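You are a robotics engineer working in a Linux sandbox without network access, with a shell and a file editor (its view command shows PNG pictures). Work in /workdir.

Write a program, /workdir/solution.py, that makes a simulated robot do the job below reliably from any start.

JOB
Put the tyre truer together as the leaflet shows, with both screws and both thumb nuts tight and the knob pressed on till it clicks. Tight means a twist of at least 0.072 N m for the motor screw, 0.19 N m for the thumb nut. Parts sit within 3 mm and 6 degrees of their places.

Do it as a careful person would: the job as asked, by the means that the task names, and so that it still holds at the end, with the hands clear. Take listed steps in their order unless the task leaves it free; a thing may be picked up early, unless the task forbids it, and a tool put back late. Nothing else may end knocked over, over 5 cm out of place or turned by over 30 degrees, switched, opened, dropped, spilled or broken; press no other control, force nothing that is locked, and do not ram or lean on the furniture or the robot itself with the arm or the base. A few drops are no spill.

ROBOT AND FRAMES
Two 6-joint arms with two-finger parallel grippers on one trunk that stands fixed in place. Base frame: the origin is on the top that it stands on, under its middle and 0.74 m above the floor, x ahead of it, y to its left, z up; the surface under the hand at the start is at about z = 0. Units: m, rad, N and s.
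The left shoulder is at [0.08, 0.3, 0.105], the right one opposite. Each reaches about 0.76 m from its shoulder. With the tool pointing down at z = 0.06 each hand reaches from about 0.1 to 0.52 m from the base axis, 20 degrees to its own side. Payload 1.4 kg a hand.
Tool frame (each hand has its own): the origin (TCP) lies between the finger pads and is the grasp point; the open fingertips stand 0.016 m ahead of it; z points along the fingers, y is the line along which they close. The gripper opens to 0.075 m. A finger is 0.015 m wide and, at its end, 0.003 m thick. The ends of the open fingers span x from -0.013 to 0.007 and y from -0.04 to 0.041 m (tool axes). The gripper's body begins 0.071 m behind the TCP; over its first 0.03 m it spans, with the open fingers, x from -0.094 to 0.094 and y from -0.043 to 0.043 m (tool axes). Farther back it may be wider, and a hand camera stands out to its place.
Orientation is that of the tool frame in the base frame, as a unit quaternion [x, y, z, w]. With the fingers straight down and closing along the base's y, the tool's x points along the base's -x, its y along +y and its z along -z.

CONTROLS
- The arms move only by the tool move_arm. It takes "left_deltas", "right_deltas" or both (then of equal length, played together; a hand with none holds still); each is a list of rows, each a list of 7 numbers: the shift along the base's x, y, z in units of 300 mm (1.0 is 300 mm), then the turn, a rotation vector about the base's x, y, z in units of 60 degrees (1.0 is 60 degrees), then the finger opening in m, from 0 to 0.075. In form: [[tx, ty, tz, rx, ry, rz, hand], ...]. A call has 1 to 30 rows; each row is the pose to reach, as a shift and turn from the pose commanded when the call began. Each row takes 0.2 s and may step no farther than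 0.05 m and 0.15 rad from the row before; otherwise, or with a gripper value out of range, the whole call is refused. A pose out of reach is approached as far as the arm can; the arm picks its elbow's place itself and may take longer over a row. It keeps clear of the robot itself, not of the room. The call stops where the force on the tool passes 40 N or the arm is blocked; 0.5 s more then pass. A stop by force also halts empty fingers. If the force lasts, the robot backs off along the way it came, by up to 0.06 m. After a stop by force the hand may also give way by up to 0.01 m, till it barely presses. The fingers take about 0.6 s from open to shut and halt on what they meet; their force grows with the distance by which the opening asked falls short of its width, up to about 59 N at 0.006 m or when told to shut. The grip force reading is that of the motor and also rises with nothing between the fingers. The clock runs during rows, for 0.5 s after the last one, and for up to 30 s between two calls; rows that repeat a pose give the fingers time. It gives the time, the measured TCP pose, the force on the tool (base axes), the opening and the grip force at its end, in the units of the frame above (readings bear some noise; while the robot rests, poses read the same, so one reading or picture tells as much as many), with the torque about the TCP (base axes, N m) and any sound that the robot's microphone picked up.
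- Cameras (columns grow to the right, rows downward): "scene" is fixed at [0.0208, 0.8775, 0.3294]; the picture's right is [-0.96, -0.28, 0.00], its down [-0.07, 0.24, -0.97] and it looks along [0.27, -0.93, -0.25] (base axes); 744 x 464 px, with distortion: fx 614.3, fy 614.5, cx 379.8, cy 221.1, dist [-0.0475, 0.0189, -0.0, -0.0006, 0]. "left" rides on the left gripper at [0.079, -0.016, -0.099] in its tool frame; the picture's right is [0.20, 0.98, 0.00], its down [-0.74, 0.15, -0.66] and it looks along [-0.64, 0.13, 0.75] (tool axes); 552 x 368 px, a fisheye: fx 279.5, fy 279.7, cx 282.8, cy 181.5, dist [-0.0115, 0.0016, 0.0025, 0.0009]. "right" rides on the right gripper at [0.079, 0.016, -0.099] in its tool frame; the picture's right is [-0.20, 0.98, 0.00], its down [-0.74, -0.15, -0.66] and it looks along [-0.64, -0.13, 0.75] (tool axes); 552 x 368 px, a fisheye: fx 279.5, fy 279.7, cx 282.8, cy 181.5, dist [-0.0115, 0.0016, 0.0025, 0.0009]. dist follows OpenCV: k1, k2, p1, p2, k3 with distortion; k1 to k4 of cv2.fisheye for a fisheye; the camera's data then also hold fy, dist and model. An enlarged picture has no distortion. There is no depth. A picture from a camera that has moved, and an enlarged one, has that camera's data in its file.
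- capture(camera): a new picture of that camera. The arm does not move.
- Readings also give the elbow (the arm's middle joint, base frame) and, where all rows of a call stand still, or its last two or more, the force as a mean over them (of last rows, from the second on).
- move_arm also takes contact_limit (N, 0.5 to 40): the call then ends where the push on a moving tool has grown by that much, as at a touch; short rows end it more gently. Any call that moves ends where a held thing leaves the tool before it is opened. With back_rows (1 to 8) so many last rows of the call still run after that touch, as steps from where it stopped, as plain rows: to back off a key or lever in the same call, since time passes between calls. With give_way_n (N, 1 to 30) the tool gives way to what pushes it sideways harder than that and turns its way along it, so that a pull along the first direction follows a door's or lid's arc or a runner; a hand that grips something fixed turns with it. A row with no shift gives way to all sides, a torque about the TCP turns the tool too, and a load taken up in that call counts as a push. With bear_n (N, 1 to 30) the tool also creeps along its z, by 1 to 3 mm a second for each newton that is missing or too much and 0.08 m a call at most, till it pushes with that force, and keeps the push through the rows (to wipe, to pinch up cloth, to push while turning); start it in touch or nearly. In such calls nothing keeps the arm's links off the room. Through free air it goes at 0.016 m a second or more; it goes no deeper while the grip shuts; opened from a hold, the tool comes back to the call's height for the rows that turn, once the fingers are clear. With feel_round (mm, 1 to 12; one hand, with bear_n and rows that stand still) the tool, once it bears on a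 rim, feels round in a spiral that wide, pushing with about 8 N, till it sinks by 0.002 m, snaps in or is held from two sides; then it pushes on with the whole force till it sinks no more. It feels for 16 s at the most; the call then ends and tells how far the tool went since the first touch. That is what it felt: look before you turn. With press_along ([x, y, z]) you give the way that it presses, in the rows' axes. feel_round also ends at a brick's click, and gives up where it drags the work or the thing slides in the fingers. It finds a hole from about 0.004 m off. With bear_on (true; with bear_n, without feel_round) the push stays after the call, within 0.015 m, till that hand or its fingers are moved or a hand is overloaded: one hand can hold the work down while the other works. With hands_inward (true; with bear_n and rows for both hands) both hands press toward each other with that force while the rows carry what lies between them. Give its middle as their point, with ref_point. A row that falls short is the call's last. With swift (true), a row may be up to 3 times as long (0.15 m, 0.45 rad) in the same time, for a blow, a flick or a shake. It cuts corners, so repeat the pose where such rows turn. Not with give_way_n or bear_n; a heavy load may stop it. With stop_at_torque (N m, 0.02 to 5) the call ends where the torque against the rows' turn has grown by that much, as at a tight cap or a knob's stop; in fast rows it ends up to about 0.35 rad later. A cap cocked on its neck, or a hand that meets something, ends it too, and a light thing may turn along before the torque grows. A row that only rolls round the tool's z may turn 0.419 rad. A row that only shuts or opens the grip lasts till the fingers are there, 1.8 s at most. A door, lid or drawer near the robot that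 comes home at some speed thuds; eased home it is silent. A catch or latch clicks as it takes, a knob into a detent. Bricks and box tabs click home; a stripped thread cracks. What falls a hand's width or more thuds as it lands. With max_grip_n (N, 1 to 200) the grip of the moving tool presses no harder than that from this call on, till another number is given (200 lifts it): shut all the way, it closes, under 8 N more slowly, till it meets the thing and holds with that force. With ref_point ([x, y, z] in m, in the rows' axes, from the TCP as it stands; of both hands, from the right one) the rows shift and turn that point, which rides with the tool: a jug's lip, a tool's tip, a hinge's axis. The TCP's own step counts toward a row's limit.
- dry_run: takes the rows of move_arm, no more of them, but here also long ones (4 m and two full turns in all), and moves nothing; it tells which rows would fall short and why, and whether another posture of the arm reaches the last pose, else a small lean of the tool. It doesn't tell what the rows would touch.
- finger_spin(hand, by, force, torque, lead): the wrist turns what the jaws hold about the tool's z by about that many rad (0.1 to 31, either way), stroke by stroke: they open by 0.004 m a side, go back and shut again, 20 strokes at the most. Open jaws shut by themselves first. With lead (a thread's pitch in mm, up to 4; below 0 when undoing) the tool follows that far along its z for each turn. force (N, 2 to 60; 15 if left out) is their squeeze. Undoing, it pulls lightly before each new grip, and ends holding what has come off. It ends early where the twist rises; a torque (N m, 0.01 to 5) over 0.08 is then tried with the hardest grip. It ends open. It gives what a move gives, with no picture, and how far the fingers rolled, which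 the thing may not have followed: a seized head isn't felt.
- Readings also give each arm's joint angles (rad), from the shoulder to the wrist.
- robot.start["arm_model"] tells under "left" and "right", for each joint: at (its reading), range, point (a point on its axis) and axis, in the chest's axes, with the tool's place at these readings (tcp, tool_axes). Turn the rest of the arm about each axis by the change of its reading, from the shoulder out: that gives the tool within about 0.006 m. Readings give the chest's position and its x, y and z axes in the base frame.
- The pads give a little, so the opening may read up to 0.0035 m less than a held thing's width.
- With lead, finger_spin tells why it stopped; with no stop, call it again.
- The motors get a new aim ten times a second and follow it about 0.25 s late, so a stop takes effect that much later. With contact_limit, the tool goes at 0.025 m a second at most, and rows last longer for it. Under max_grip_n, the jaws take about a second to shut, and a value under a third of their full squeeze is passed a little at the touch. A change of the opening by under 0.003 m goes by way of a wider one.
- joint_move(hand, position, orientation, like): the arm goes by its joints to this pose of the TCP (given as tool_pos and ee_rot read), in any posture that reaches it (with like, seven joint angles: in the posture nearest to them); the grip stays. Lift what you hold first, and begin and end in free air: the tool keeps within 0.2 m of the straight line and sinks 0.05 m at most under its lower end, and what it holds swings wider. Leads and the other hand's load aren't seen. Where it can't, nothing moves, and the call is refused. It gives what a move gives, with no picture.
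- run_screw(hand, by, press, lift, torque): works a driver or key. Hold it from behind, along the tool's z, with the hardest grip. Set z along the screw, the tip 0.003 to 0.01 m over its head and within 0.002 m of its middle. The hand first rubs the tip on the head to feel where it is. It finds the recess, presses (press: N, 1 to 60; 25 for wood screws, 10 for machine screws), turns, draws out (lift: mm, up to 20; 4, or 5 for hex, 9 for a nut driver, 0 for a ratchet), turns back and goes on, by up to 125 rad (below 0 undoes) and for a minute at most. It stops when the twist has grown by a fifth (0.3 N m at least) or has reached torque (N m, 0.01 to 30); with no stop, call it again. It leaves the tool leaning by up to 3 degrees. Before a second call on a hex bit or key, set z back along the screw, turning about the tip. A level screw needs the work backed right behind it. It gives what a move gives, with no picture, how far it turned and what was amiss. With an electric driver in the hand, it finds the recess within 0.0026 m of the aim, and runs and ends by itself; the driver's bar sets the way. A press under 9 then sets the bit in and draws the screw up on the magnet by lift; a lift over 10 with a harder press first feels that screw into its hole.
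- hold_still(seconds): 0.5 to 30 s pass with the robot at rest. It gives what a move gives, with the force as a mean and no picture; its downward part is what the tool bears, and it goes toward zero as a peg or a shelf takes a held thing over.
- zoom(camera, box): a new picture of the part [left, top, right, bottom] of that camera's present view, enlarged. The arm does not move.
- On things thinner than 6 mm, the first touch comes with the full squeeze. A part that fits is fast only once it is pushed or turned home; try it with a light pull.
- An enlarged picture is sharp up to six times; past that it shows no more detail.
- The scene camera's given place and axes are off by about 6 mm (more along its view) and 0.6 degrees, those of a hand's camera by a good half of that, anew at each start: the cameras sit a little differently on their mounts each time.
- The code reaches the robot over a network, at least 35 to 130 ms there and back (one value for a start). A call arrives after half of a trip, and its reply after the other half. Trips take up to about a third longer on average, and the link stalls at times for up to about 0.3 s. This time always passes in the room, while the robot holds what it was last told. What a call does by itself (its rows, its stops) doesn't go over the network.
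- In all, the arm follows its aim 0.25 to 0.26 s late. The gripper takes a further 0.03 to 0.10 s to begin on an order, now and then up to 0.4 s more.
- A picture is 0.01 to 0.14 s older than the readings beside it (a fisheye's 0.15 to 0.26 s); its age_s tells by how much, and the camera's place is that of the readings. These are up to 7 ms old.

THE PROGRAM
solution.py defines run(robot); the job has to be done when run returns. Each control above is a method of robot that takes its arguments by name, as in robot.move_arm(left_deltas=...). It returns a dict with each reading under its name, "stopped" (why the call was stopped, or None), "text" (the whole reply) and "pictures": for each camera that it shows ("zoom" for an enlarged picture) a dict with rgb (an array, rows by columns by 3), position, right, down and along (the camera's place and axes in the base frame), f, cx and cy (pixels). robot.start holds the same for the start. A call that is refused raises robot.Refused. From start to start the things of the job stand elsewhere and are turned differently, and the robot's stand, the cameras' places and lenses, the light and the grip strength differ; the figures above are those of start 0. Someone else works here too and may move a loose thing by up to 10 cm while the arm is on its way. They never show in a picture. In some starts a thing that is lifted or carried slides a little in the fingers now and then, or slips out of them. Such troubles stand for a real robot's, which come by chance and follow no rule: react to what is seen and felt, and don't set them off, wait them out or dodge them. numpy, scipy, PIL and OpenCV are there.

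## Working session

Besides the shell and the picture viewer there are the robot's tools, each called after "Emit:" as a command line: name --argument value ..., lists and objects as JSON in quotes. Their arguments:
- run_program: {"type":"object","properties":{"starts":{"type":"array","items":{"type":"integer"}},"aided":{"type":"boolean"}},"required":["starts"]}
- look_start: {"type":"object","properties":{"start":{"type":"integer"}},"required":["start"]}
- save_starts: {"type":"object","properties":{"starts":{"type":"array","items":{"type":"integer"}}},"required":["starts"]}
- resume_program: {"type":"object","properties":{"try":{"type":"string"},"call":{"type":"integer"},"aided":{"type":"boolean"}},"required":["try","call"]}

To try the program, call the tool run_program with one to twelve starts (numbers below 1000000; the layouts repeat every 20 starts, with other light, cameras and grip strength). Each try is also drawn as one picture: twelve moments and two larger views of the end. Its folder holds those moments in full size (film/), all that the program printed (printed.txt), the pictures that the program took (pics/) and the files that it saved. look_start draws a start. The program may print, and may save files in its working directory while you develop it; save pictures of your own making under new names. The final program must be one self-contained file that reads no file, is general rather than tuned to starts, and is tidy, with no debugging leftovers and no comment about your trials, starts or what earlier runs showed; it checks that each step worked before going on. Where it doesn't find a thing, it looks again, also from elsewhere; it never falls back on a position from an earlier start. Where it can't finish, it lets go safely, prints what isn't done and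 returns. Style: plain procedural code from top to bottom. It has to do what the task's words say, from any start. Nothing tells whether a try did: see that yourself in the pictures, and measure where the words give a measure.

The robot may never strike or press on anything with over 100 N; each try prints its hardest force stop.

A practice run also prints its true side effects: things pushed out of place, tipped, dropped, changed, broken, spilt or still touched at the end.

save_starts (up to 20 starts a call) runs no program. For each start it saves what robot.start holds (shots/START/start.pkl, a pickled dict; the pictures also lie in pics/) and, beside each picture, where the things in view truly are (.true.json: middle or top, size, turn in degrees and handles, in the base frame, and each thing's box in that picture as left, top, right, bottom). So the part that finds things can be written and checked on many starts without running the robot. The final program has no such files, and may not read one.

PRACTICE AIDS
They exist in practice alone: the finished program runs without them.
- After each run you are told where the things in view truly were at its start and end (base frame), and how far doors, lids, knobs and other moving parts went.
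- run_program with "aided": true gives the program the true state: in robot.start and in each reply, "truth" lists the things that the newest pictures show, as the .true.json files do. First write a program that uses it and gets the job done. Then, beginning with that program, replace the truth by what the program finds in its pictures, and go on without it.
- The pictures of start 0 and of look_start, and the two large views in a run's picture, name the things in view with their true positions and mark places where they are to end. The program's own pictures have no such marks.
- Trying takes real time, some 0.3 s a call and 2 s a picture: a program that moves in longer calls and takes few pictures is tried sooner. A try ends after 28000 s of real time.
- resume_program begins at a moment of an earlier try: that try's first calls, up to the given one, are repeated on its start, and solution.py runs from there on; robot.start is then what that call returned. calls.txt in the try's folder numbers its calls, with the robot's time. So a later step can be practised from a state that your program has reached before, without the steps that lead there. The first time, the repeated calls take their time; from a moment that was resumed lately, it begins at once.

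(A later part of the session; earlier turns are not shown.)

Emit:
run_program --starts '[138,139,140,141,142,143,144,145,146,147,153,168]'

```text
start 138: the program ran to its end; ended at 1420 s after 735 calls; force stops 0; side effects: none; picture: runs/053_start138/film.png
truly, at the start (base frame, m): truer motor middle [0.222, 0.086, 0.027], turned -5.0 degrees; wheel spindle middle [0.367, -0.393, 0.021], turned 22.0 degrees; spindle clamp middle [0.218, -0.176, 0.013], turned -160.0 degrees; abrasive block middle [0.275, -0.327, 0.025], turned 96.0 degrees; motor screw middle [0.352, 0.086, 0.014], turned -12.0 degrees; thumb nut middle [0.365, 0.13, 0.013], turned -162.0 degrees; thumb nut middle [0.242, -0.245, 0.013], turned 178.0 degrees; speed knob middle [0.267, 0.157, 0.014], turned 57.0 degrees; stubby screwdriver middle [0.388, 0.271, 0.054], turned 64.0 degrees; truer bed middle [0.378, -0.025, 0.043], turned -90.0 degrees; truer work board middle [0.37, -0.025, 0.02], turned -90.0 degrees; truer leaflet middle [0.642, -0.025, 0.133], turned -90.0 degrees
truly, at the end (base frame, m): truer motor middle [0.408, -0.057, 0.043], turned -89.0 degrees; wheel spindle middle [0.365, -0.024, 0.048], turned 90.0 degrees; spindle clamp middle [0.369, -0.024, 0.063], turned -90.0 degrees; abrasive block middle [0.34, -0.024, 0.041], turned -90.0 degrees; motor screw middle [0.427, -0.042, 0.023], turned 76.0 degrees; thumb nut middle [0.374, -0.05, 0.08], turned 142.0 degrees; thumb nut middle [0.374, 0.002, 0.08], turned 166.0 degrees; speed knob middle [0.415, 0.033, 0.05], turned 132.0 degrees; stubby screwdriver middle [0.387, 0.272, 0.054], turned 24.0 degrees; red tape gun middle [0.199, 0.792, 0.029], turned 2.0 degrees
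The screw is tight at about 0.22 N m.
The screw is tight at about 0.18 N m.
The nut is tight at about 0.32 N m.
The nut is tight at about 0.32 N m.

start 139: the program ran to its end; ended at 1465 s after 797 calls; force stops 0; side effects: none; picture: runs/053_start139/film.png
truly, at the start (base frame, m): truer motor middle [0.434, 0.184, 0.027], turned -16.0 degrees; wheel spindle middle [0.412, -0.225, 0.021], turned 32.0 degrees; spindle clamp middle [0.228, -0.041, 0.016], turned 94.0 degrees; abrasive block middle [0.172, -0.213, 0.025], turned -95.0 degrees; thumb nut middle [0.335, -0.211, 0.013], turned 113.0 degrees; thumb nut middle [0.294, -0.096, 0.013], turned -178.0 degrees; speed knob middle [0.446, 0.031, 0.014], turned 171.0 degrees; stubby screwdriver middle [0.339, 0.321, 0.054], turned 76.0 degrees; truer bed middle [0.328, 0.025, 0.043], turned -90.0 degrees; truer work board middle [0.32, 0.025, 0.02], turned -90.0 degrees; truer leaflet middle [0.592, 0.025, 0.133], turned -90.0 degrees
truly, at the end (base frame, m): truer motor middle [0.359, -0.007, 0.043], turned -89.0 degrees; wheel spindle middle [0.315, 0.026, 0.048], turned -90.0 degrees; spindle clamp middle [0.319, 0.026, 0.063], turned -90.0 degrees; abrasive block middle [0.29, 0.026, 0.041], turned -90.0 degrees; motor screw middle [0.378, 0.008, 0.023], turned -110.0 degrees; thumb nut middle [0.325, 0.052, 0.08], turned -113.0 degrees; thumb nut middle [0.325, 0.0, 0.08], turned 152.0 degrees; speed knob middle [0.365, 0.083, 0.05], turned 8.0 degrees; stubby screwdriver middle [0.337, 0.321, 0.054], turned 23.0 degrees; truer bed middle [0.326, 0.026, 0.043], turned -90.0 degrees; truer work board middle [0.32, 0.025, 0.02], turned -90.0 degrees
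The screw is tight at about 0.18 N m.
The screw is tight at about 0.15 N m.
The nut is tight at about 0.42 N m.
The nut is tight at about 0.32 N m.

start 140: the program ran to its end; ended at 1433 s after 793 calls; force stops 0; side effects: none; picture: runs/053_start140/film.png
truly, at the start (base frame, m): truer motor middle [0.389, 0.254, 0.027], turned 161.0 degrees; wheel spindle middle [0.475, -0.292, 0.021], turned -177.0 degrees; spindle clamp middle [0.195, 0.158, 0.013], turned 172.0 degrees; abrasive block middle [0.274, -0.212, 0.025], turned -9.0 degrees; motor screw middle [0.464, 0.151, 0.014], turned 57.0 degrees; motor screw middle [0.291, 0.353, 0.014], turned 135.0 degrees; thumb nut middle [0.357, -0.308, 0.013], turned -19.0 degrees; thumb nut middle [0.458, -0.184, 0.013], turned -9.0 degrees; speed knob middle [0.255, 0.203, 0.014], turned -146.0 degrees; stubby screwdriver middle [0.389, 0.371, 0.054], turned 76.0 degrees; truer bed middle [0.378, 0.075, 0.043], turned -90.0 degrees; truer work board middle [0.37, 0.075, 0.02], turned -90.0 degrees; truer leaflet middle [0.645, 0.058, 0.133], turned -91.0 degrees
truly, at the end (base frame, m): truer motor middle [0.409, 0.041, 0.043], turned -90.0 degrees; wheel spindle middle [0.366, 0.075, 0.048], turned 89.0 degrees; spindle clamp middle [0.371, 0.075, 0.063], turned -91.0 degrees; abrasive block middle [0.341, 0.076, 0.041], turned -90.0 degrees; motor screw middle [0.428, 0.056, 0.023], turned -54.0 degrees; motor screw middle [0.428, 0.016, 0.023], turned 113.0 degrees; thumb nut middle [0.376, 0.101, 0.08], turned -19.0 degrees; thumb nut middle [0.375, 0.049, 0.08], turned -144.0 degrees; speed knob middle [0.416, 0.132, 0.05], turned 78.0 degrees; stubby screwdriver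 middle [0.388, 0.371, 0.054], turned 23.0 degrees; truer work board middle [0.37, 0.075, 0.02], turned -90.0 degrees; truer bed middle [0.377, 0.075, 0.043], turned -91.0 degrees
The screw is tight at about 0.24 N m.
The screw is tight at about 0.21 N m.
The nut is tight at about 0.33 N m.
The nut is tight at about 0.38 N m.

start 141: the program ran to its end; ended at 1443 s after 803 calls; force stops 0; side effects: none; picture: runs/053_start141/film.png
truly, at the start (base frame, m): truer motor middle [0.424, 0.092, 0.027], turned -116.0 degrees; wheel spindle middle [0.434, -0.346, 0.021], turned 173.0 degrees; spindle clamp middle [0.434, -0.229, 0.016], turned -99.0 degrees; abrasive block middle [0.218, -0.372, 0.025], turned -63.0 degrees; motor screw middle [0.26, 0.244, 0.014], turned 44.0 degrees; thumb nut middle [0.206, -0.012, 0.013], turned 77.0 degrees; thumb nut middle [0.343, -0.348, 0.013], turned 126.0 degrees; speed knob middle [0.167, -0.086, 0.014], turned -151.0 degrees; stubby screwdriver middle [0.339, 0.221, 0.054], turned 76.0 degrees; truer bed middle [0.328, -0.075, 0.043], turned -90.0 degrees; truer work board middle [0.32, -0.075, 0.02], turned -90.0 degrees; truer leaflet middle [0.592, -0.075, 0.133], turned -90.0 degrees
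truly, at the end (base frame, m): truer motor middle [0.36, -0.108, 0.043], turned -89.0 degrees; wheel spindle middle [0.316, -0.074, 0.048], turned 90.0 degrees; spindle clamp middle [0.321, -0.074, 0.063], turned -90.0 degrees; abrasive block middle [0.291, -0.075, 0.041], turned -90.0 degrees; motor screw middle [0.379, -0.132, 0.023], turned 137.0 degrees; motor screw middle [0.379, -0.092, 0.023], turned 55.0 degrees; thumb nut middle [0.326, -0.1, 0.08], turned -27.0 degrees; thumb nut middle [0.326, -0.048, 0.08], turned -112.0 degrees; speed knob middle [0.366, -0.017, 0.05], turned 149.0 degrees; stubby screwdriver middle [0.337, 0.221, 0.054], turned 23.0 degrees; truer bed middle [0.327, -0.074, 0.043], turned -90.0 degrees; truer work board middle [0.32, -0.075, 0.02], turned -90.0 degrees; red tape gun middle [0.149, 0.742, 0.029], turned 2.0 degrees
The screw is tight at about 0.24 N m.
The screw is tight at about 0.32 N m.
The nut is tight at about 0.36 N m.
The nut is tight at about 0.40 N m.

start 142: the program ran to its end; ended at 1755 s after 987 calls; force stops 0; side effects: none; picture: runs/053_start142/film.png
truly, at the start (base frame, m): truer motor middle [0.459, 0.155, 0.027], turned 45.0 degrees; wheel spindle middle [0.488, -0.146, 0.021], turned -88.0 degrees; spindle clamp middle [0.229, -0.284, 0.016], turned 153.0 degrees; abrasive block middle [0.188, -0.138, 0.024], turned -152.0 degrees; motor screw middle [0.511, 0.081, 0.014], turned 45.0 degrees; motor screw middle [0.273, -0.063, 0.014], turned 131.0 degrees; thumb nut middle [0.256, 0.077, 0.013], turned -94.0 degrees; thumb nut middle [0.425, -0.424, 0.013], turned 68.0 degrees; speed knob middle [0.283, 0.258, 0.014], turned -144.0 degrees; stubby screwdriver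 middle [0.389, 0.271, 0.054], turned 76.0 degrees; truer bed middle [0.378, -0.025, 0.043], turned -90.0 degrees; truer work board middle [0.37, -0.025, 0.02], turned -90.0 degrees; truer leaflet middle [0.645, 0.002, 0.133], turned -90.0 degrees
truly, at the end (base frame, m): truer motor middle [0.408, -0.057, 0.043], turned -91.0 degrees; wheel spindle middle [0.365, -0.024, 0.048], turned -90.0 degrees; spindle clamp middle [0.37, -0.023, 0.063], turned -91.0 degrees; abrasive block middle [0.34, -0.023, 0.041], turned -90.0 degrees; motor screw middle [0.428, -0.042, 0.023], turned -26.0 degrees; thumb nut middle [0.375, 0.002, 0.08], turned -126.0 degrees; thumb nut middle [0.375, -0.05, 0.08], turned -38.0 degrees; speed knob middle [0.415, 0.033, 0.05], turned 5.0 degrees; stubby screwdriver middle [0.387, 0.272, 0.054], turned 23.0 degrees; red tape gun middle [0.199, 0.792, 0.029], turned 2.0 degrees; truer work board middle [0.37, -0.024, 0.02], turned -90.0 degrees; truer bed middle [0.376, -0.024, 0.043], turned -91.0 degrees
Setback with the motor: the motor is not where it was.
The screw is tight at about 0.20 N m.
The screw is tight at about 0.26 N m.
Setback with the spindle: the spindle is not where it was.
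The nut is tight at about 0.33 N m.
The nut is tight at about 0.44 N m.
Setback with the block: the block slipped in the fingers.

start 143: the program ran to its end; ended at 1501 s after 809 calls; force stops 0; side effects: none; picture: runs/053_start143/film.png
truly, at the start (base frame, m): truer motor middle [0.284, 0.218, 0.027], turned -28.0 degrees; wheel spindle middle [0.483, -0.254, 0.021], turned 49.0 degrees; spindle clamp middle [0.27, -0.246, 0.016], turned -33.0 degrees; abrasive block middle [0.459, -0.383, 0.025], turned 68.0 degrees; motor screw middle [0.375, 0.114, 0.014], turned 92.0 degrees; motor screw middle [0.52, 0.145, 0.014], turned 63.0 degrees; thumb nut middle [0.234, -0.137, 0.013], turned 95.0 degrees; thumb nut middle [0.504, -0.014, 0.013], turned 73.0 degrees; speed knob middle [0.221, 0.142, 0.014], turned 84.0 degrees; stubby screwdriver middle [0.388, 0.271, 0.054], turned 64.0 degrees; truer bed middle [0.378, -0.025, 0.043], turned -90.0 degrees; truer work board middle [0.37, -0.025, 0.02], turned -90.0 degrees; truer leaflet middle [0.642, -0.025, 0.133], turned -90.0 degrees
truly, at the end (base frame, m): truer motor middle [0.411, -0.059, 0.043], turned -90.0 degrees; wheel spindle middle [0.368, -0.024, 0.048], turned 89.0 degrees; spindle clamp middle [0.373, -0.025, 0.063], turned -91.0 degrees; abrasive block middle [0.343, -0.025, 0.041], turned -91.0 degrees; motor screw middle [0.431, -0.044, 0.023], turned 179.0 degrees; motor screw middle [0.43, -0.084, 0.023], turned -130.0 degrees; thumb nut middle [0.377, -0.051, 0.08], turned 64.0 degrees; thumb nut middle [0.378, 0.001, 0.08], turned 54.0 degrees; speed knob middle [0.419, 0.031, 0.05], turned -68.0 degrees; stubby screwdriver middle [0.387, 0.272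, 0.054], turned 24.0 degrees; red tape gun middle [0.199, 0.792, 0.029], turned 2.0 degrees; truer bed middle [0.379, -0.025, 0.043], turned -91.0 degrees; truer work board middle [0.37, -0.025, 0.02], turned -90.0 degrees
The screw is tight at about 0.22 N m.
The screw is tight at about 0.23 N m.
The nut is tight at about 0.41 N m.
The nut is tight at about 0.24 N m.

start 144: the program ran to its end; ended at 1471 s after 821 calls; force stops 0; side effects: none; picture: runs/053_start144/film.png
truly, at the start (base frame, m): truer motor middle [0.449, 0.046, 0.027], turned -132.0 degrees; wheel spindle middle [0.433, -0.27, 0.021], turned -117.0 degrees; spindle clamp middle [0.233, -0.396, 0.016], turned -137.0 degrees; abrasive block middle [0.462, -0.471, 0.025], turned 71.0 degrees; motor screw middle [0.345, 0.048, 0.014], turned 99.0 degrees; thumb nut middle [0.375, -0.004, 0.013], turned -27.0 degrees; thumb nut middle [0.354, -0.262, 0.013], turned 125.0 degrees; speed knob middle [0.377, 0.044, 0.014], turned 76.0 degrees; stubby screwdriver middle [0.389, 0.171, 0.054], turned 76.0 degrees; truer bed middle [0.378, -0.125, 0.043], turned -90.0 degrees; truer work board middle [0.37, -0.125, 0.02], turned -90.0 degrees; truer leaflet middle [0.642, -0.125, 0.133], turned -90.0 degrees; red tape gun middle [0.199, 0.692, 0.029], turned 2.0 degrees
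truly, at the end (base frame, m): truer motor middle [0.411, -0.158, 0.043], turned -90.0 degrees; wheel spindle middle [0.367, -0.125, 0.048], turned -90.0 degrees; spindle clamp middle [0.372, -0.124, 0.063], turned -90.0 degrees; abrasive block middle [0.342, -0.125, 0.041], turned -90.0 degrees; motor screw middle [0.43, -0.143, 0.023], turned 62.0 degrees; motor screw middle [0.43, -0.183, 0.023], turned 29.0 degrees; thumb nut middle [0.377, -0.099, 0.08], turned 108.0 degrees; thumb nut middle [0.377, -0.151, 0.08], turned 20.0 degrees; speed knob middle [0.416, -0.068, 0.05], turned 61.0 degrees; stubby screwdriver middle [0.387, 0.171, 0.054], turned 23.0 degrees; truer bed middle [0.378, -0.125, 0.043], turned -90.0 degrees; truer work board middle [0.37, -0.125, 0.02], turned -90.0 degrees; red tape gun middle [0.199, 0.692, 0.029], turned 2.0 degrees
Setback with the motor: the motor is not where it was.
The screw is tight at about 0.18 N m.
The screw is tight at about 0.23 N m.
The nut is tight at about 0.34 N m.
The nut is tight at about 0.41 N m.

start 145: the program ran to its end; ended at 1480 s after 797 calls; force stops 0; side effects: none; picture: runs/053_start145/film.png
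truly, at the start (base frame, m): truer motor middle [0.351, 0.213, 0.027], turned -170.0 degrees; wheel spindle middle [0.157, 0.045, 0.021], turned -106.0 degrees; spindle clamp middle [0.26, -0.216, 0.016], turned -117.0 degrees; abrasive block middle [0.427, -0.088, 0.025], turned -121.0 degrees; motor screw middle [0.438, 0.043, 0.014], turned -66.0 degrees; motor screw middle [0.262, 0.401, 0.014], turned 30.0 degrees; thumb nut middle [0.429, 0.19, 0.013], turned 155.0 degrees; thumb nut middle [0.167, -0.186, 0.013], turned 144.0 degrees; speed knob middle [0.406, 0.327, 0.014], turned -104.0 degrees; stubby screwdriver middle [0.339, 0.371, 0.054], turned 76.0 degrees; truer bed middle [0.328, 0.075, 0.043], turned -90.0 degrees; truer work board middle [0.32, 0.075, 0.02], turned -90.0 degrees; truer leaflet middle [0.592, 0.075, 0.133], turned -90.0 degrees
truly, at the end (base frame, m): truer motor middle [0.36, 0.041, 0.043], turned -91.0 degrees; wheel spindle middle [0.317, 0.075, 0.048], turned -92.0 degrees; spindle clamp middle [0.322, 0.075, 0.063], turned -92.0 degrees; abrasive block middle [0.293, 0.077, 0.041], turned -92.0 degrees; motor screw middle [0.38, 0.056, 0.023], turned -146.0 degrees; motor screw middle [0.378, 0.016, 0.023], turned -10.0 degrees; thumb nut middle [0.328, 0.101, 0.08], turned 167.0 degrees; thumb nut middle [0.326, 0.05, 0.08], turned -180.0 degrees; speed knob middle [0.369, 0.131, 0.05], turned -61.0 degrees; stubby screwdriver middle [0.337, 0.371, 0.054], turned 23.0 degrees; truer work board middle [0.32, 0.075, 0.02], turned -90.0 degrees; truer bed middle [0.328, 0.075, 0.043], turned -92.0 degrees
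The screw is tight at about 0.15 N m.
The screw is tight at about 0.15 N m.
The nut is tight at about 0.32 N m.
Setback with the nut: the nut slipped in the fingers.
The nut is tight at about 0.24 N m.

start 146: the program ran to its end; ended at 1561 s after 849 calls; force stops 0; side effects: none; picture: runs/053_start146/film.png
truly, at the start (base frame, m): truer motor middle [0.382, 0.135, 0.027], turned 170.0 degrees; wheel spindle middle [0.351, -0.231, 0.021], turned -71.0 degrees; spindle clamp middle [0.238, -0.261, 0.016], turned -119.0 degrees; abrasive block middle [0.453, -0.337, 0.025], turned 27.0 degrees; motor screw middle [0.482, 0.163, 0.014], turned -66.0 degrees; motor screw middle [0.262, 0.047, 0.014], turned -97.0 degrees; thumb nut middle [0.493, -0.211, 0.013], turned -19.0 degrees; thumb nut middle [0.399, -0.436, 0.013], turned -116.0 degrees; speed knob middle [0.197, 0.135, 0.011], turned -101.0 degrees; stubby screwdriver middle [0.389, 0.271, 0.054], turned 76.0 degrees; truer bed middle [0.378, -0.025, 0.043], turned -90.0 degrees; truer work board middle [0.37, -0.025, 0.02], turned -90.0 degrees; truer leaflet middle [0.648, -0.012, 0.133], turned -91.0 degrees
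truly, at the end (base frame, m): truer motor middle [0.41, -0.058, 0.043], turned -89.0 degrees; wheel spindle middle [0.366, -0.025, 0.048], turned -90.0 degrees; spindle clamp middle [0.371, -0.025, 0.063], turned -90.0 degrees; abrasive block middle [0.341, -0.025, 0.041], turned -90.0 degrees; motor screw middle [0.429, -0.083, 0.023], turned 101.0 degrees; motor screw middle [0.429, -0.043, 0.023], turned 27.0 degrees; thumb nut middle [0.376, -0.051, 0.08], turned 141.0 degrees; thumb nut middle [0.376, 0.001, 0.08], turned 50.0 degrees; speed knob middle [0.416, 0.032, 0.05], turned 108.0 degrees; stubby screwdriver middle [0.387, 0.271, 0.054], turned 23.0 degrees; red tape gun middle [0.199, 0.792, 0.029], turned 2.0 degrees; truer bed middle [0.377, -0.025, 0.043], turned -90.0 degrees; truer work board middle [0.37, -0.025, 0.02], turned -90.0 degrees
The screw is tight at about 0.23 N m.
The screw is tight at about 0.30 N m.
Setback with the spindle: the spindle is not where it was.
The nut is tight at about 0.36 N m.
The nut is tight at about 0.32 N m.

start 147: the program ran to its end; ended at 1581 s after 863 calls; force stops 0; side effects: none; picture: runs/053_start147/film.png
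truly, at the start (base frame, m): truer motor middle [0.203, 0.075, 0.027], turned 62.0 degrees; wheel spindle middle [0.39, -0.128, 0.021], turned 2.0 degrees; spindle clamp middle [0.36, -0.2, 0.016], turned 14.0 degrees; abrasive block middle [0.277, -0.273, 0.025], turned -76.0 degrees; motor screw middle [0.344, 0.305, 0.014], turned -151.0 degrees; thumb nut middle [0.495, -0.176, 0.013], turned 21.0 degrees; thumb nut middle [0.087, -0.083, 0.007], turned 23.0 degrees; speed knob middle [0.441, 0.171, 0.014], turned 5.0 degrees; stubby screwdriver middle [0.387, 0.317, 0.054], turned 66.0 degrees; truer bed middle [0.378, 0.025, 0.043], turned -90.0 degrees; truer work board middle [0.37, 0.025, 0.02], turned -90.0 degrees; truer leaflet middle [0.642, 0.025, 0.133], turned -90.0 degrees
truly, at the end (base frame, m): truer motor middle [0.412, -0.008, 0.043], turned -88.0 degrees; wheel spindle middle [0.368, 0.025, 0.048], turned -89.0 degrees; spindle clamp middle [0.373, 0.025, 0.063], turned -89.0 degrees; abrasive block middle [0.343, 0.024, 0.041], turned -89.0 degrees; motor screw middle [0.431, 0.008, 0.023], turned -13.0 degrees; motor screw middle [0.432, -0.032, 0.023], turned 47.0 degrees; thumb nut middle [0.377, 0.051, 0.08], turned 11.0 degrees; thumb nut middle [0.378, -0.001, 0.08], turned -67.0 degrees; speed knob middle [0.416, 0.083, 0.05], turned 66.0 degrees; stubby screwdriver middle [0.387, 0.316, 0.054], turned 70.0 degrees; red tape gun middle [0.199, 0.842, 0.029], turned 2.0 degrees; truer work board middle [0.37, 0.025, 0.02], turned -90.0 degrees; truer bed middle [0.379, 0.025, 0.043], turned -89.0 degrees
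The screw is tight at about 0.16 N m.
The screw is tight at about 0.24 N m.
The nut is tight at about 0.35 N m.
The nut is tight at about 0.34 N m.

start 153: the program ran to its end; ended at 1400 s after 846 calls; force stops 0; side effects: none; picture: runs/053_start153/film.png
truly, at the start (base frame, m): truer motor middle [0.217, 0.25, 0.027], turned 30.0 degrees; wheel spindle middle [0.25, -0.383, 0.021], turned -92.0 degrees; spindle clamp middle [0.259, -0.245, 0.016], turned -90.0 degrees; abrasive block middle [0.324, -0.492, 0.025], turned -129.0 degrees; motor screw middle [0.464, 0.111, 0.014], turned -5.0 degrees; thumb nut middle [0.347, -0.405, 0.013], turned 49.0 degrees; thumb nut middle [0.146, 0.028, 0.009], turned -41.0 degrees; speed knob middle [0.165, -0.148, 0.014], turned 84.0 degrees; stubby screwdriver middle [0.339, 0.221, 0.054], turned 76.0 degrees; truer bed middle [0.328, -0.075, 0.043], turned -90.0 degrees; truer work board middle [0.32, -0.075, 0.02], turned -90.0 degrees; truer leaflet middle [0.595, -0.101, 0.133], turned -91.0 degrees
truly, at the end (base frame, m): truer motor middle [0.209, -0.06, 0.032], turned -75.0 degrees; wheel spindle middle [0.246, -0.383, 0.021], turned -92.0 degrees; spindle clamp middle [0.259, -0.245, 0.016], turned -89.0 degrees; abrasive block middle [0.324, -0.492, 0.025], turned -129.0 degrees; motor screw middle [0.198, 0.076, 0.014], turned 177.0 degrees; motor screw middle [0.464, 0.111, 0.014], turned -5.0 degrees; thumb nut middle [0.347, -0.405, 0.013], turned 49.0 degrees; thumb nut middle [0.146, 0.028, 0.009], turned -41.0 degrees; speed knob middle [0.367, -0.018, 0.05], turned 114.0 degrees; stubby screwdriver middle [0.339, 0.221, 0.054], turned 73.0 degrees; truer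 bed middle [0.328, -0.075, 0.043], turned -90.0 degrees; truer work board middle [0.32, -0.075, 0.02], turned -90.0 degrees; red tape gun middle [0.149, 0.742, 0.029], turned 2.0 degrees
Setback with the motor: the motor slipped in the fingers.
Setback with the motor: a motor was not found.
Setback with the motor: a motor was not found.
Setback with the motor: a motor was not found.
Setback with the motor: a motor was not found.
Setback with the motor: a motor was not found.
Not done: motor, screw, screw, spindle, clamp, nut, nut, block (a motor was not found).

start 168: the program ran to its end; ended at 1800 s after 1032 calls; force stops 0; side effects: none; picture: runs/053_start168/film.png
truly, at the start (base frame, m): truer motor middle [0.223, 0.22, 0.027], turned 156.0 degrees; wheel spindle middle [0.477, -0.19, 0.021], turned -152.0 degrees; spindle clamp middle [0.37, -0.215, 0.016], turned 60.0 degrees; abrasive block middle [0.463, -0.326, 0.025], turned 2.0 degrees; motor screw middle [0.319, 0.348, 0.014], turned 174.0 degrees; motor screw middle [0.255, 0.137, 0.014], turned -104.0 degrees; thumb nut middle [0.197, -0.175, 0.009], turned 122.0 degrees; thumb nut middle [0.219, 0.048, 0.013], turned -61.0 degrees; speed knob middle [0.255, 0.34, 0.014], turned -112.0 degrees; stubby screwdriver middle [0.389, 0.321, 0.054], turned 76.0 degrees; truer bed middle [0.378, 0.025, 0.043], turned -90.0 degrees; truer work board middle [0.37, 0.025, 0.02], turned -90.0 degrees; truer leaflet middle [0.642, 0.025, 0.133], turned -90.0 degrees
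truly, at the end (base frame, m): truer motor middle [0.411, -0.009, 0.043], turned -91.0 degrees; wheel spindle middle [0.368, 0.025, 0.048], turned 89.0 degrees; spindle clamp middle [0.372, 0.026, 0.063], turned -91.0 degrees; abrasive block middle [0.343, 0.026, 0.041], turned -91.0 degrees; motor screw middle [0.429, -0.033, 0.023], turned 148.0 degrees; motor screw middle [0.43, 0.007, 0.023], turned 177.0 degrees; thumb nut middle [0.377, 0.0, 0.08], turned -89.0 degrees; thumb nut middle [0.378, 0.052, 0.08], turned -94.0 degrees; speed knob middle [0.418, 0.082, 0.05], turned -53.0 degrees; stubby screwdriver middle [0.388, 0.321, 0.054], turned 23.0 degrees; truer work board middle [0.37, 0.025, 0.02], turned -90.0 degrees; truer bed middle [0.378, 0.026, 0.043], turned -91.0 degrees; red tape gun middle [0.199, 0.842, 0.029], turned 2.0 degrees
The screw is tight at about 0.19 N m.
The screw is tight at about 0.28 N m.
The nut is tight at about 0.42 N m.
Setback with the nut: the nut is not where it was.
Setback with the nut: the nut slipped in the fingers.
The nut is tight at about 0.37 N m.
```

```bash
cd /workdir; cat tmp/mont2.py; ls runs/053_start153/pics | wc -l; awk '{print}' runs/053_start153/calls.txt | sed -n '95,175p' | awk '{printf "%s:%s:%s  ", $1,$2,$4}'; echo; ls runs/053_start153/pics | sort -n | grep png | sed -n '25,90p' | tr '\n' ' '
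```

```text
import sys,cv2,numpy as np,glob,os
run=sys.argv[1]; ids=eval(sys.argv[2]); n=int(sys.argv[3]) if len(sys.argv)>3 else 4; sz=1500//n
ims=[]
for i in ids:
    p=f'/workdir/runs/{run}/pics/{i:03d}_zoom.png'
    if not os.path.exists(p): continue
    im=cv2.resize(cv2.imread(p),(sz,sz),interpolation=cv2.INTER_AREA); cv2.putText(im,str(i),(5,25),0,0.8,(0,255,255),2); ims.append(im)
while len(ims)%n: ims.append(ims[0]*0)
cv2.imwrite('/workdir/tmp/a.png',np.vstack([np.hstack(ims[i:i+n]) for i in range(0,len(ims),n)]))
816
95:133.4:move_arm  96:133.5:zoom  97:133.7:zoom  98:137.8:move_arm  99:141.9:move_arm  100:142.0:zoom  101:142.2:zoom  102:145.0:move_arm  103:145.1:zoom  104:148.4:move_arm  105:148.5:zoom  106:148.7:zoom  107:150.6:move_arm  108:150.8:zoom  109:150.9:zoom  110:156.9:move_arm  111:157.0:zoom  112:157.2:zoom  113:160.1:move_arm  114:160.2:zoom  115:163.3:move_arm  116:163.4:zoom  117:166.5:move_arm  118:166.6:zoom  119:169.7:move_arm  120:169.8:zoom  121:171.3:move_arm  122:172.2:move_arm  123:179.0:move_arm  124:181.8:move_arm  125:186.3:move_arm  126:186.4:zoom  127:186.6:zoom  128:189.6:move_arm  129:189.7:zoom  130:193.0:move_arm  131:193.1:zoom  132:193.3:zoom  133:197.1:move_arm  134:197.2:zoom  135:197.4:zoom  136:199.6:move_arm  137:199.7:zoom  138:199.9:zoom  139:203.5:move_arm  140:204.9:move_arm  141:208.0:move_arm  142:211.2:move_arm  143:211.4:zoom  144:213.3:move_arm  145:213.4:zoom  146:216.5:move_arm  147:216.7:zoom  148:217.8:move_arm  149:217.9:zoom  150:219.8:move_arm  151:219.9:zoom  152:225.1:move_arm  153:225.2:zoom  154:227.1:move_arm  155:227.2:zoom  156:229.3:move_arm  157:229.5:zoom  158:231.8:move_arm  159:231.9:zoom  160:234.8:move_arm  161:234.9:zoom  162:237.4:move_arm  163:237.6:zoom  164:240.3:move_arm  165:242.7:move_arm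  166:242.8:zoom  167:244.8:move_arm  168:244.9:zoom  169:248.0:move_arm  170:248.1:zoom  171:249.8:move_arm  172:250.0:zoom  173:252.1:move_arm  174:252.2:zoom  175:259.0:move_arm  
050_zoom.png 054_zoom.png 056_zoom.png 057_zoom.png 060_zoom.png 062_zoom.png 065_zoom.png 066_zoom.png 068_zoom.png 073_zoom.png 074_zoom.png 076_zoom.png 079_zoom.png 080_zoom.png 082_zoom.png 083_zoom.png 086_zoom.png 087_zoom.png 089_zoom.png 090_zoom.png 093_zoom.png 095_zoom.png 096_zoom.png 097_zoom.png 100_zoom.png 101_zoom.png 103_zoom.png 104_zoom.png 106_zoom.png 107_zoom.png 114_zoom.png 115_zoom.png 119_zoom.png 120_zoom.png 122_zoom.png 125_zoom.png 126_zoom.png 128_zoom.png 129_zoom.png 132_zoom.png 133_zoom.png 135_zoom.png 137_zoom.png 140_zoom.png 142_zoom.png 149_zoom.png 150_zoom.png 153_zoom.png 155_zoom.png 156_zoom.png 158_zoom.png 159_zoom.png 162_zoom.png 163_zoom.png 169_zoom.png 171_zoom.png 173_zoom.png 175_zoom.png 177_zoom.png 180_zoom.png 182_zoom.png 184_zoom.png 186_zoom.png 188_zoom.png 191_zoom.png 194_zoom.png 
```

View /workdir/runs/053_start153/film.png

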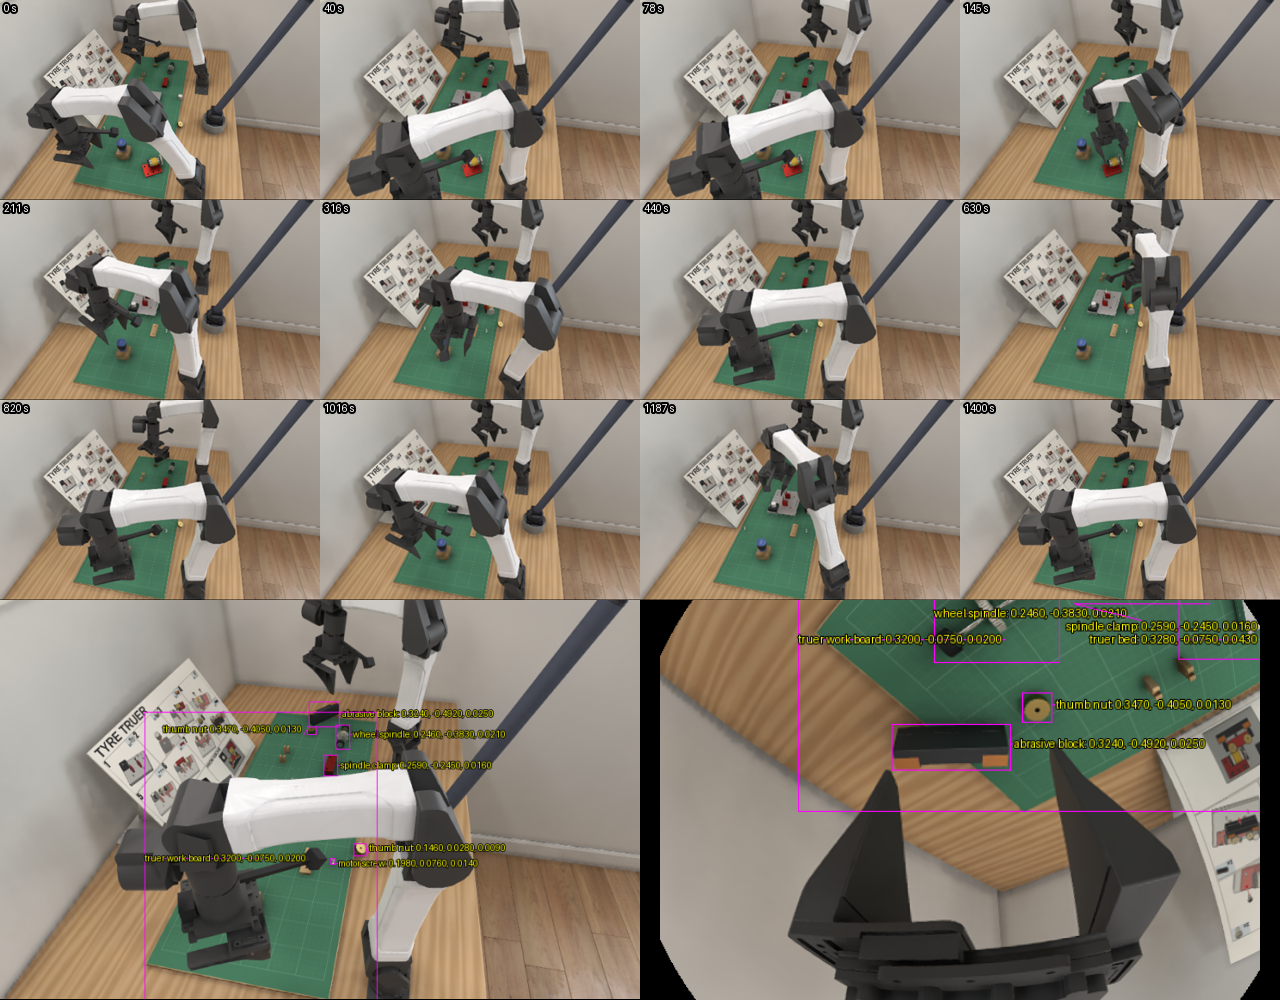

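```bash
cd /workdir && python tmp/mont2.py 053_start153 '[104,106,107,114,115,119,120,122,125,126,128,129,132,133,135,137,140,142,149,150,153,155,156,158,159]' 5
```

```text
(no output)
```

View /workdir/tmp/a.png

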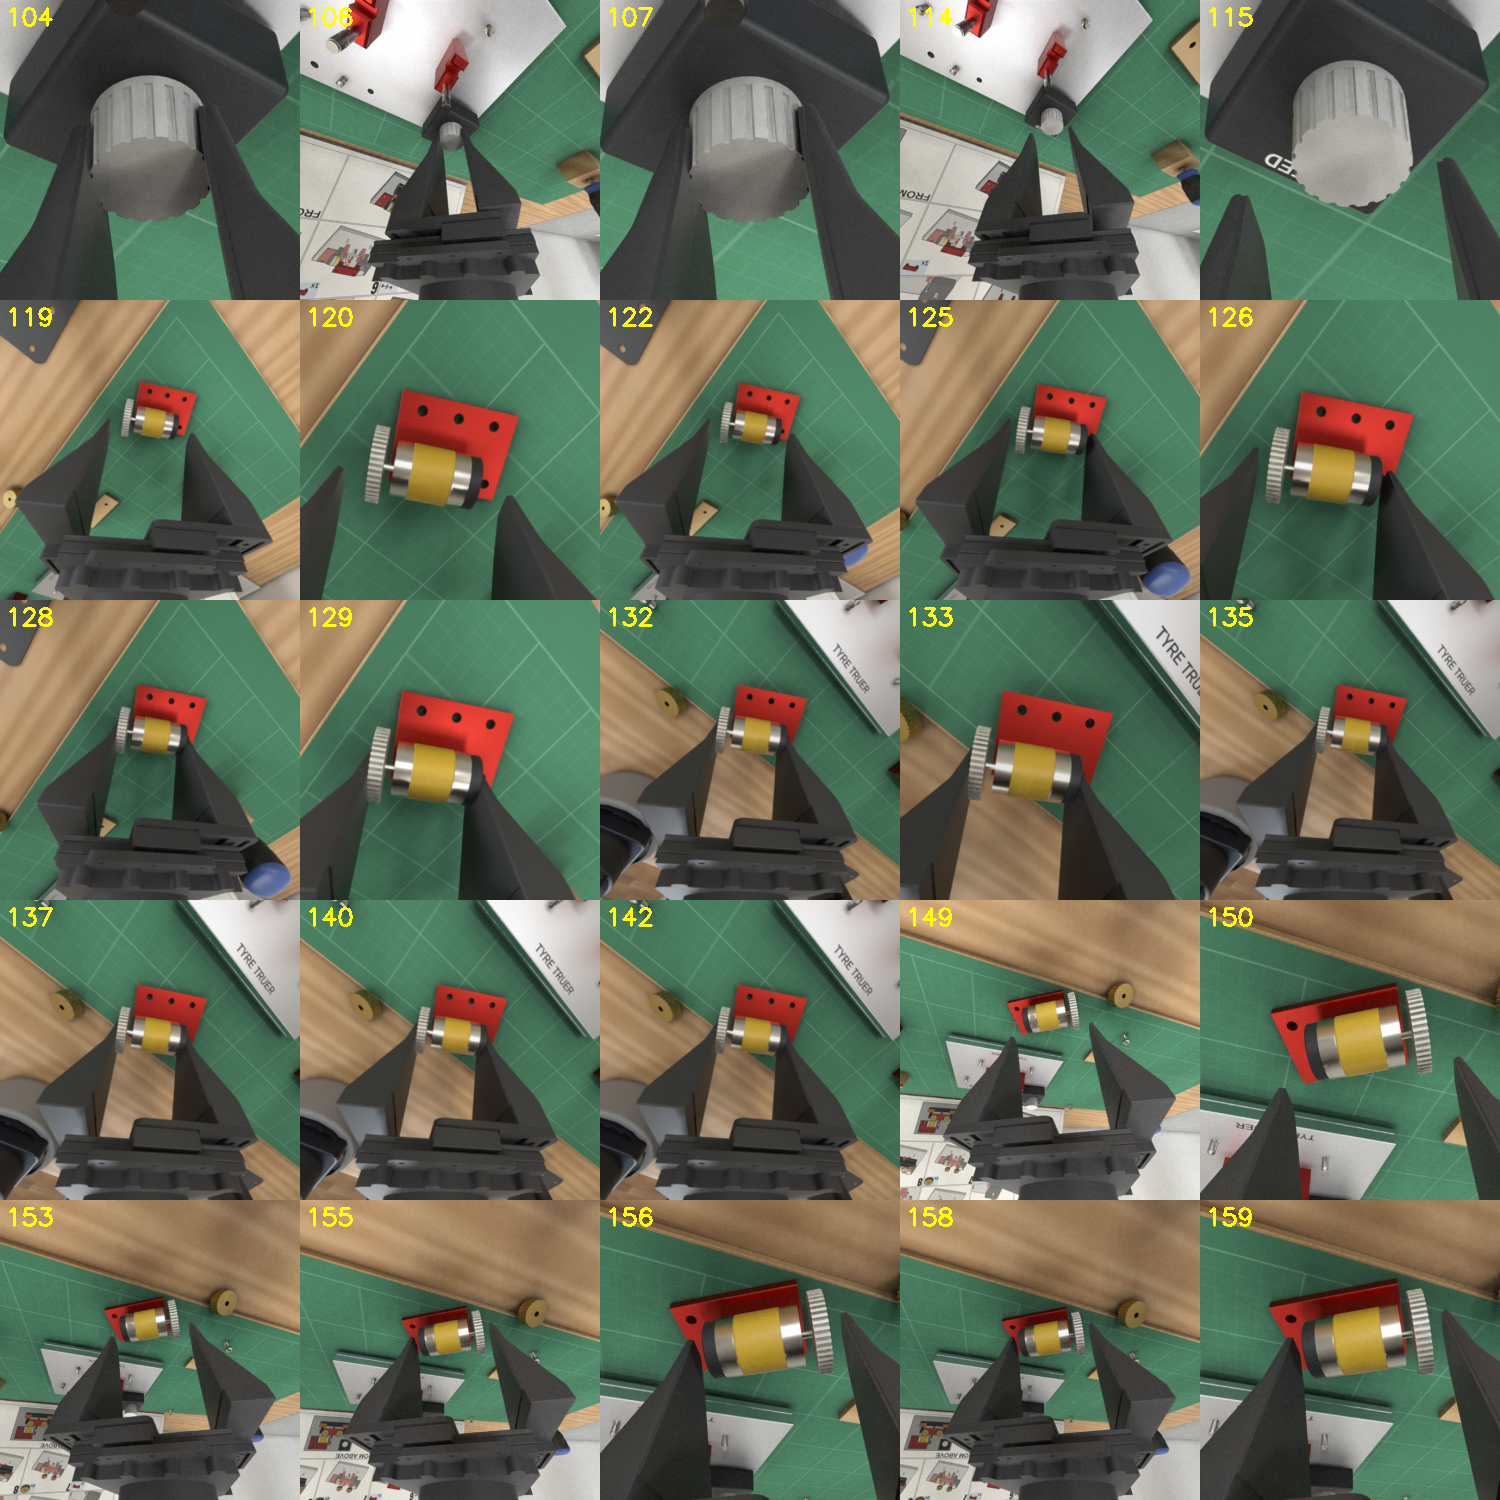

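```bash
cd /workdir && python tmp/mont2.py 053_start153 'list(range(160,232))' 6; python - <<'EOF'
import cv2
im=cv2.imread('/workdir/tmp/a.png'); print(im.shape)
EOF
```

```text
(1250, 1500, 3)
```

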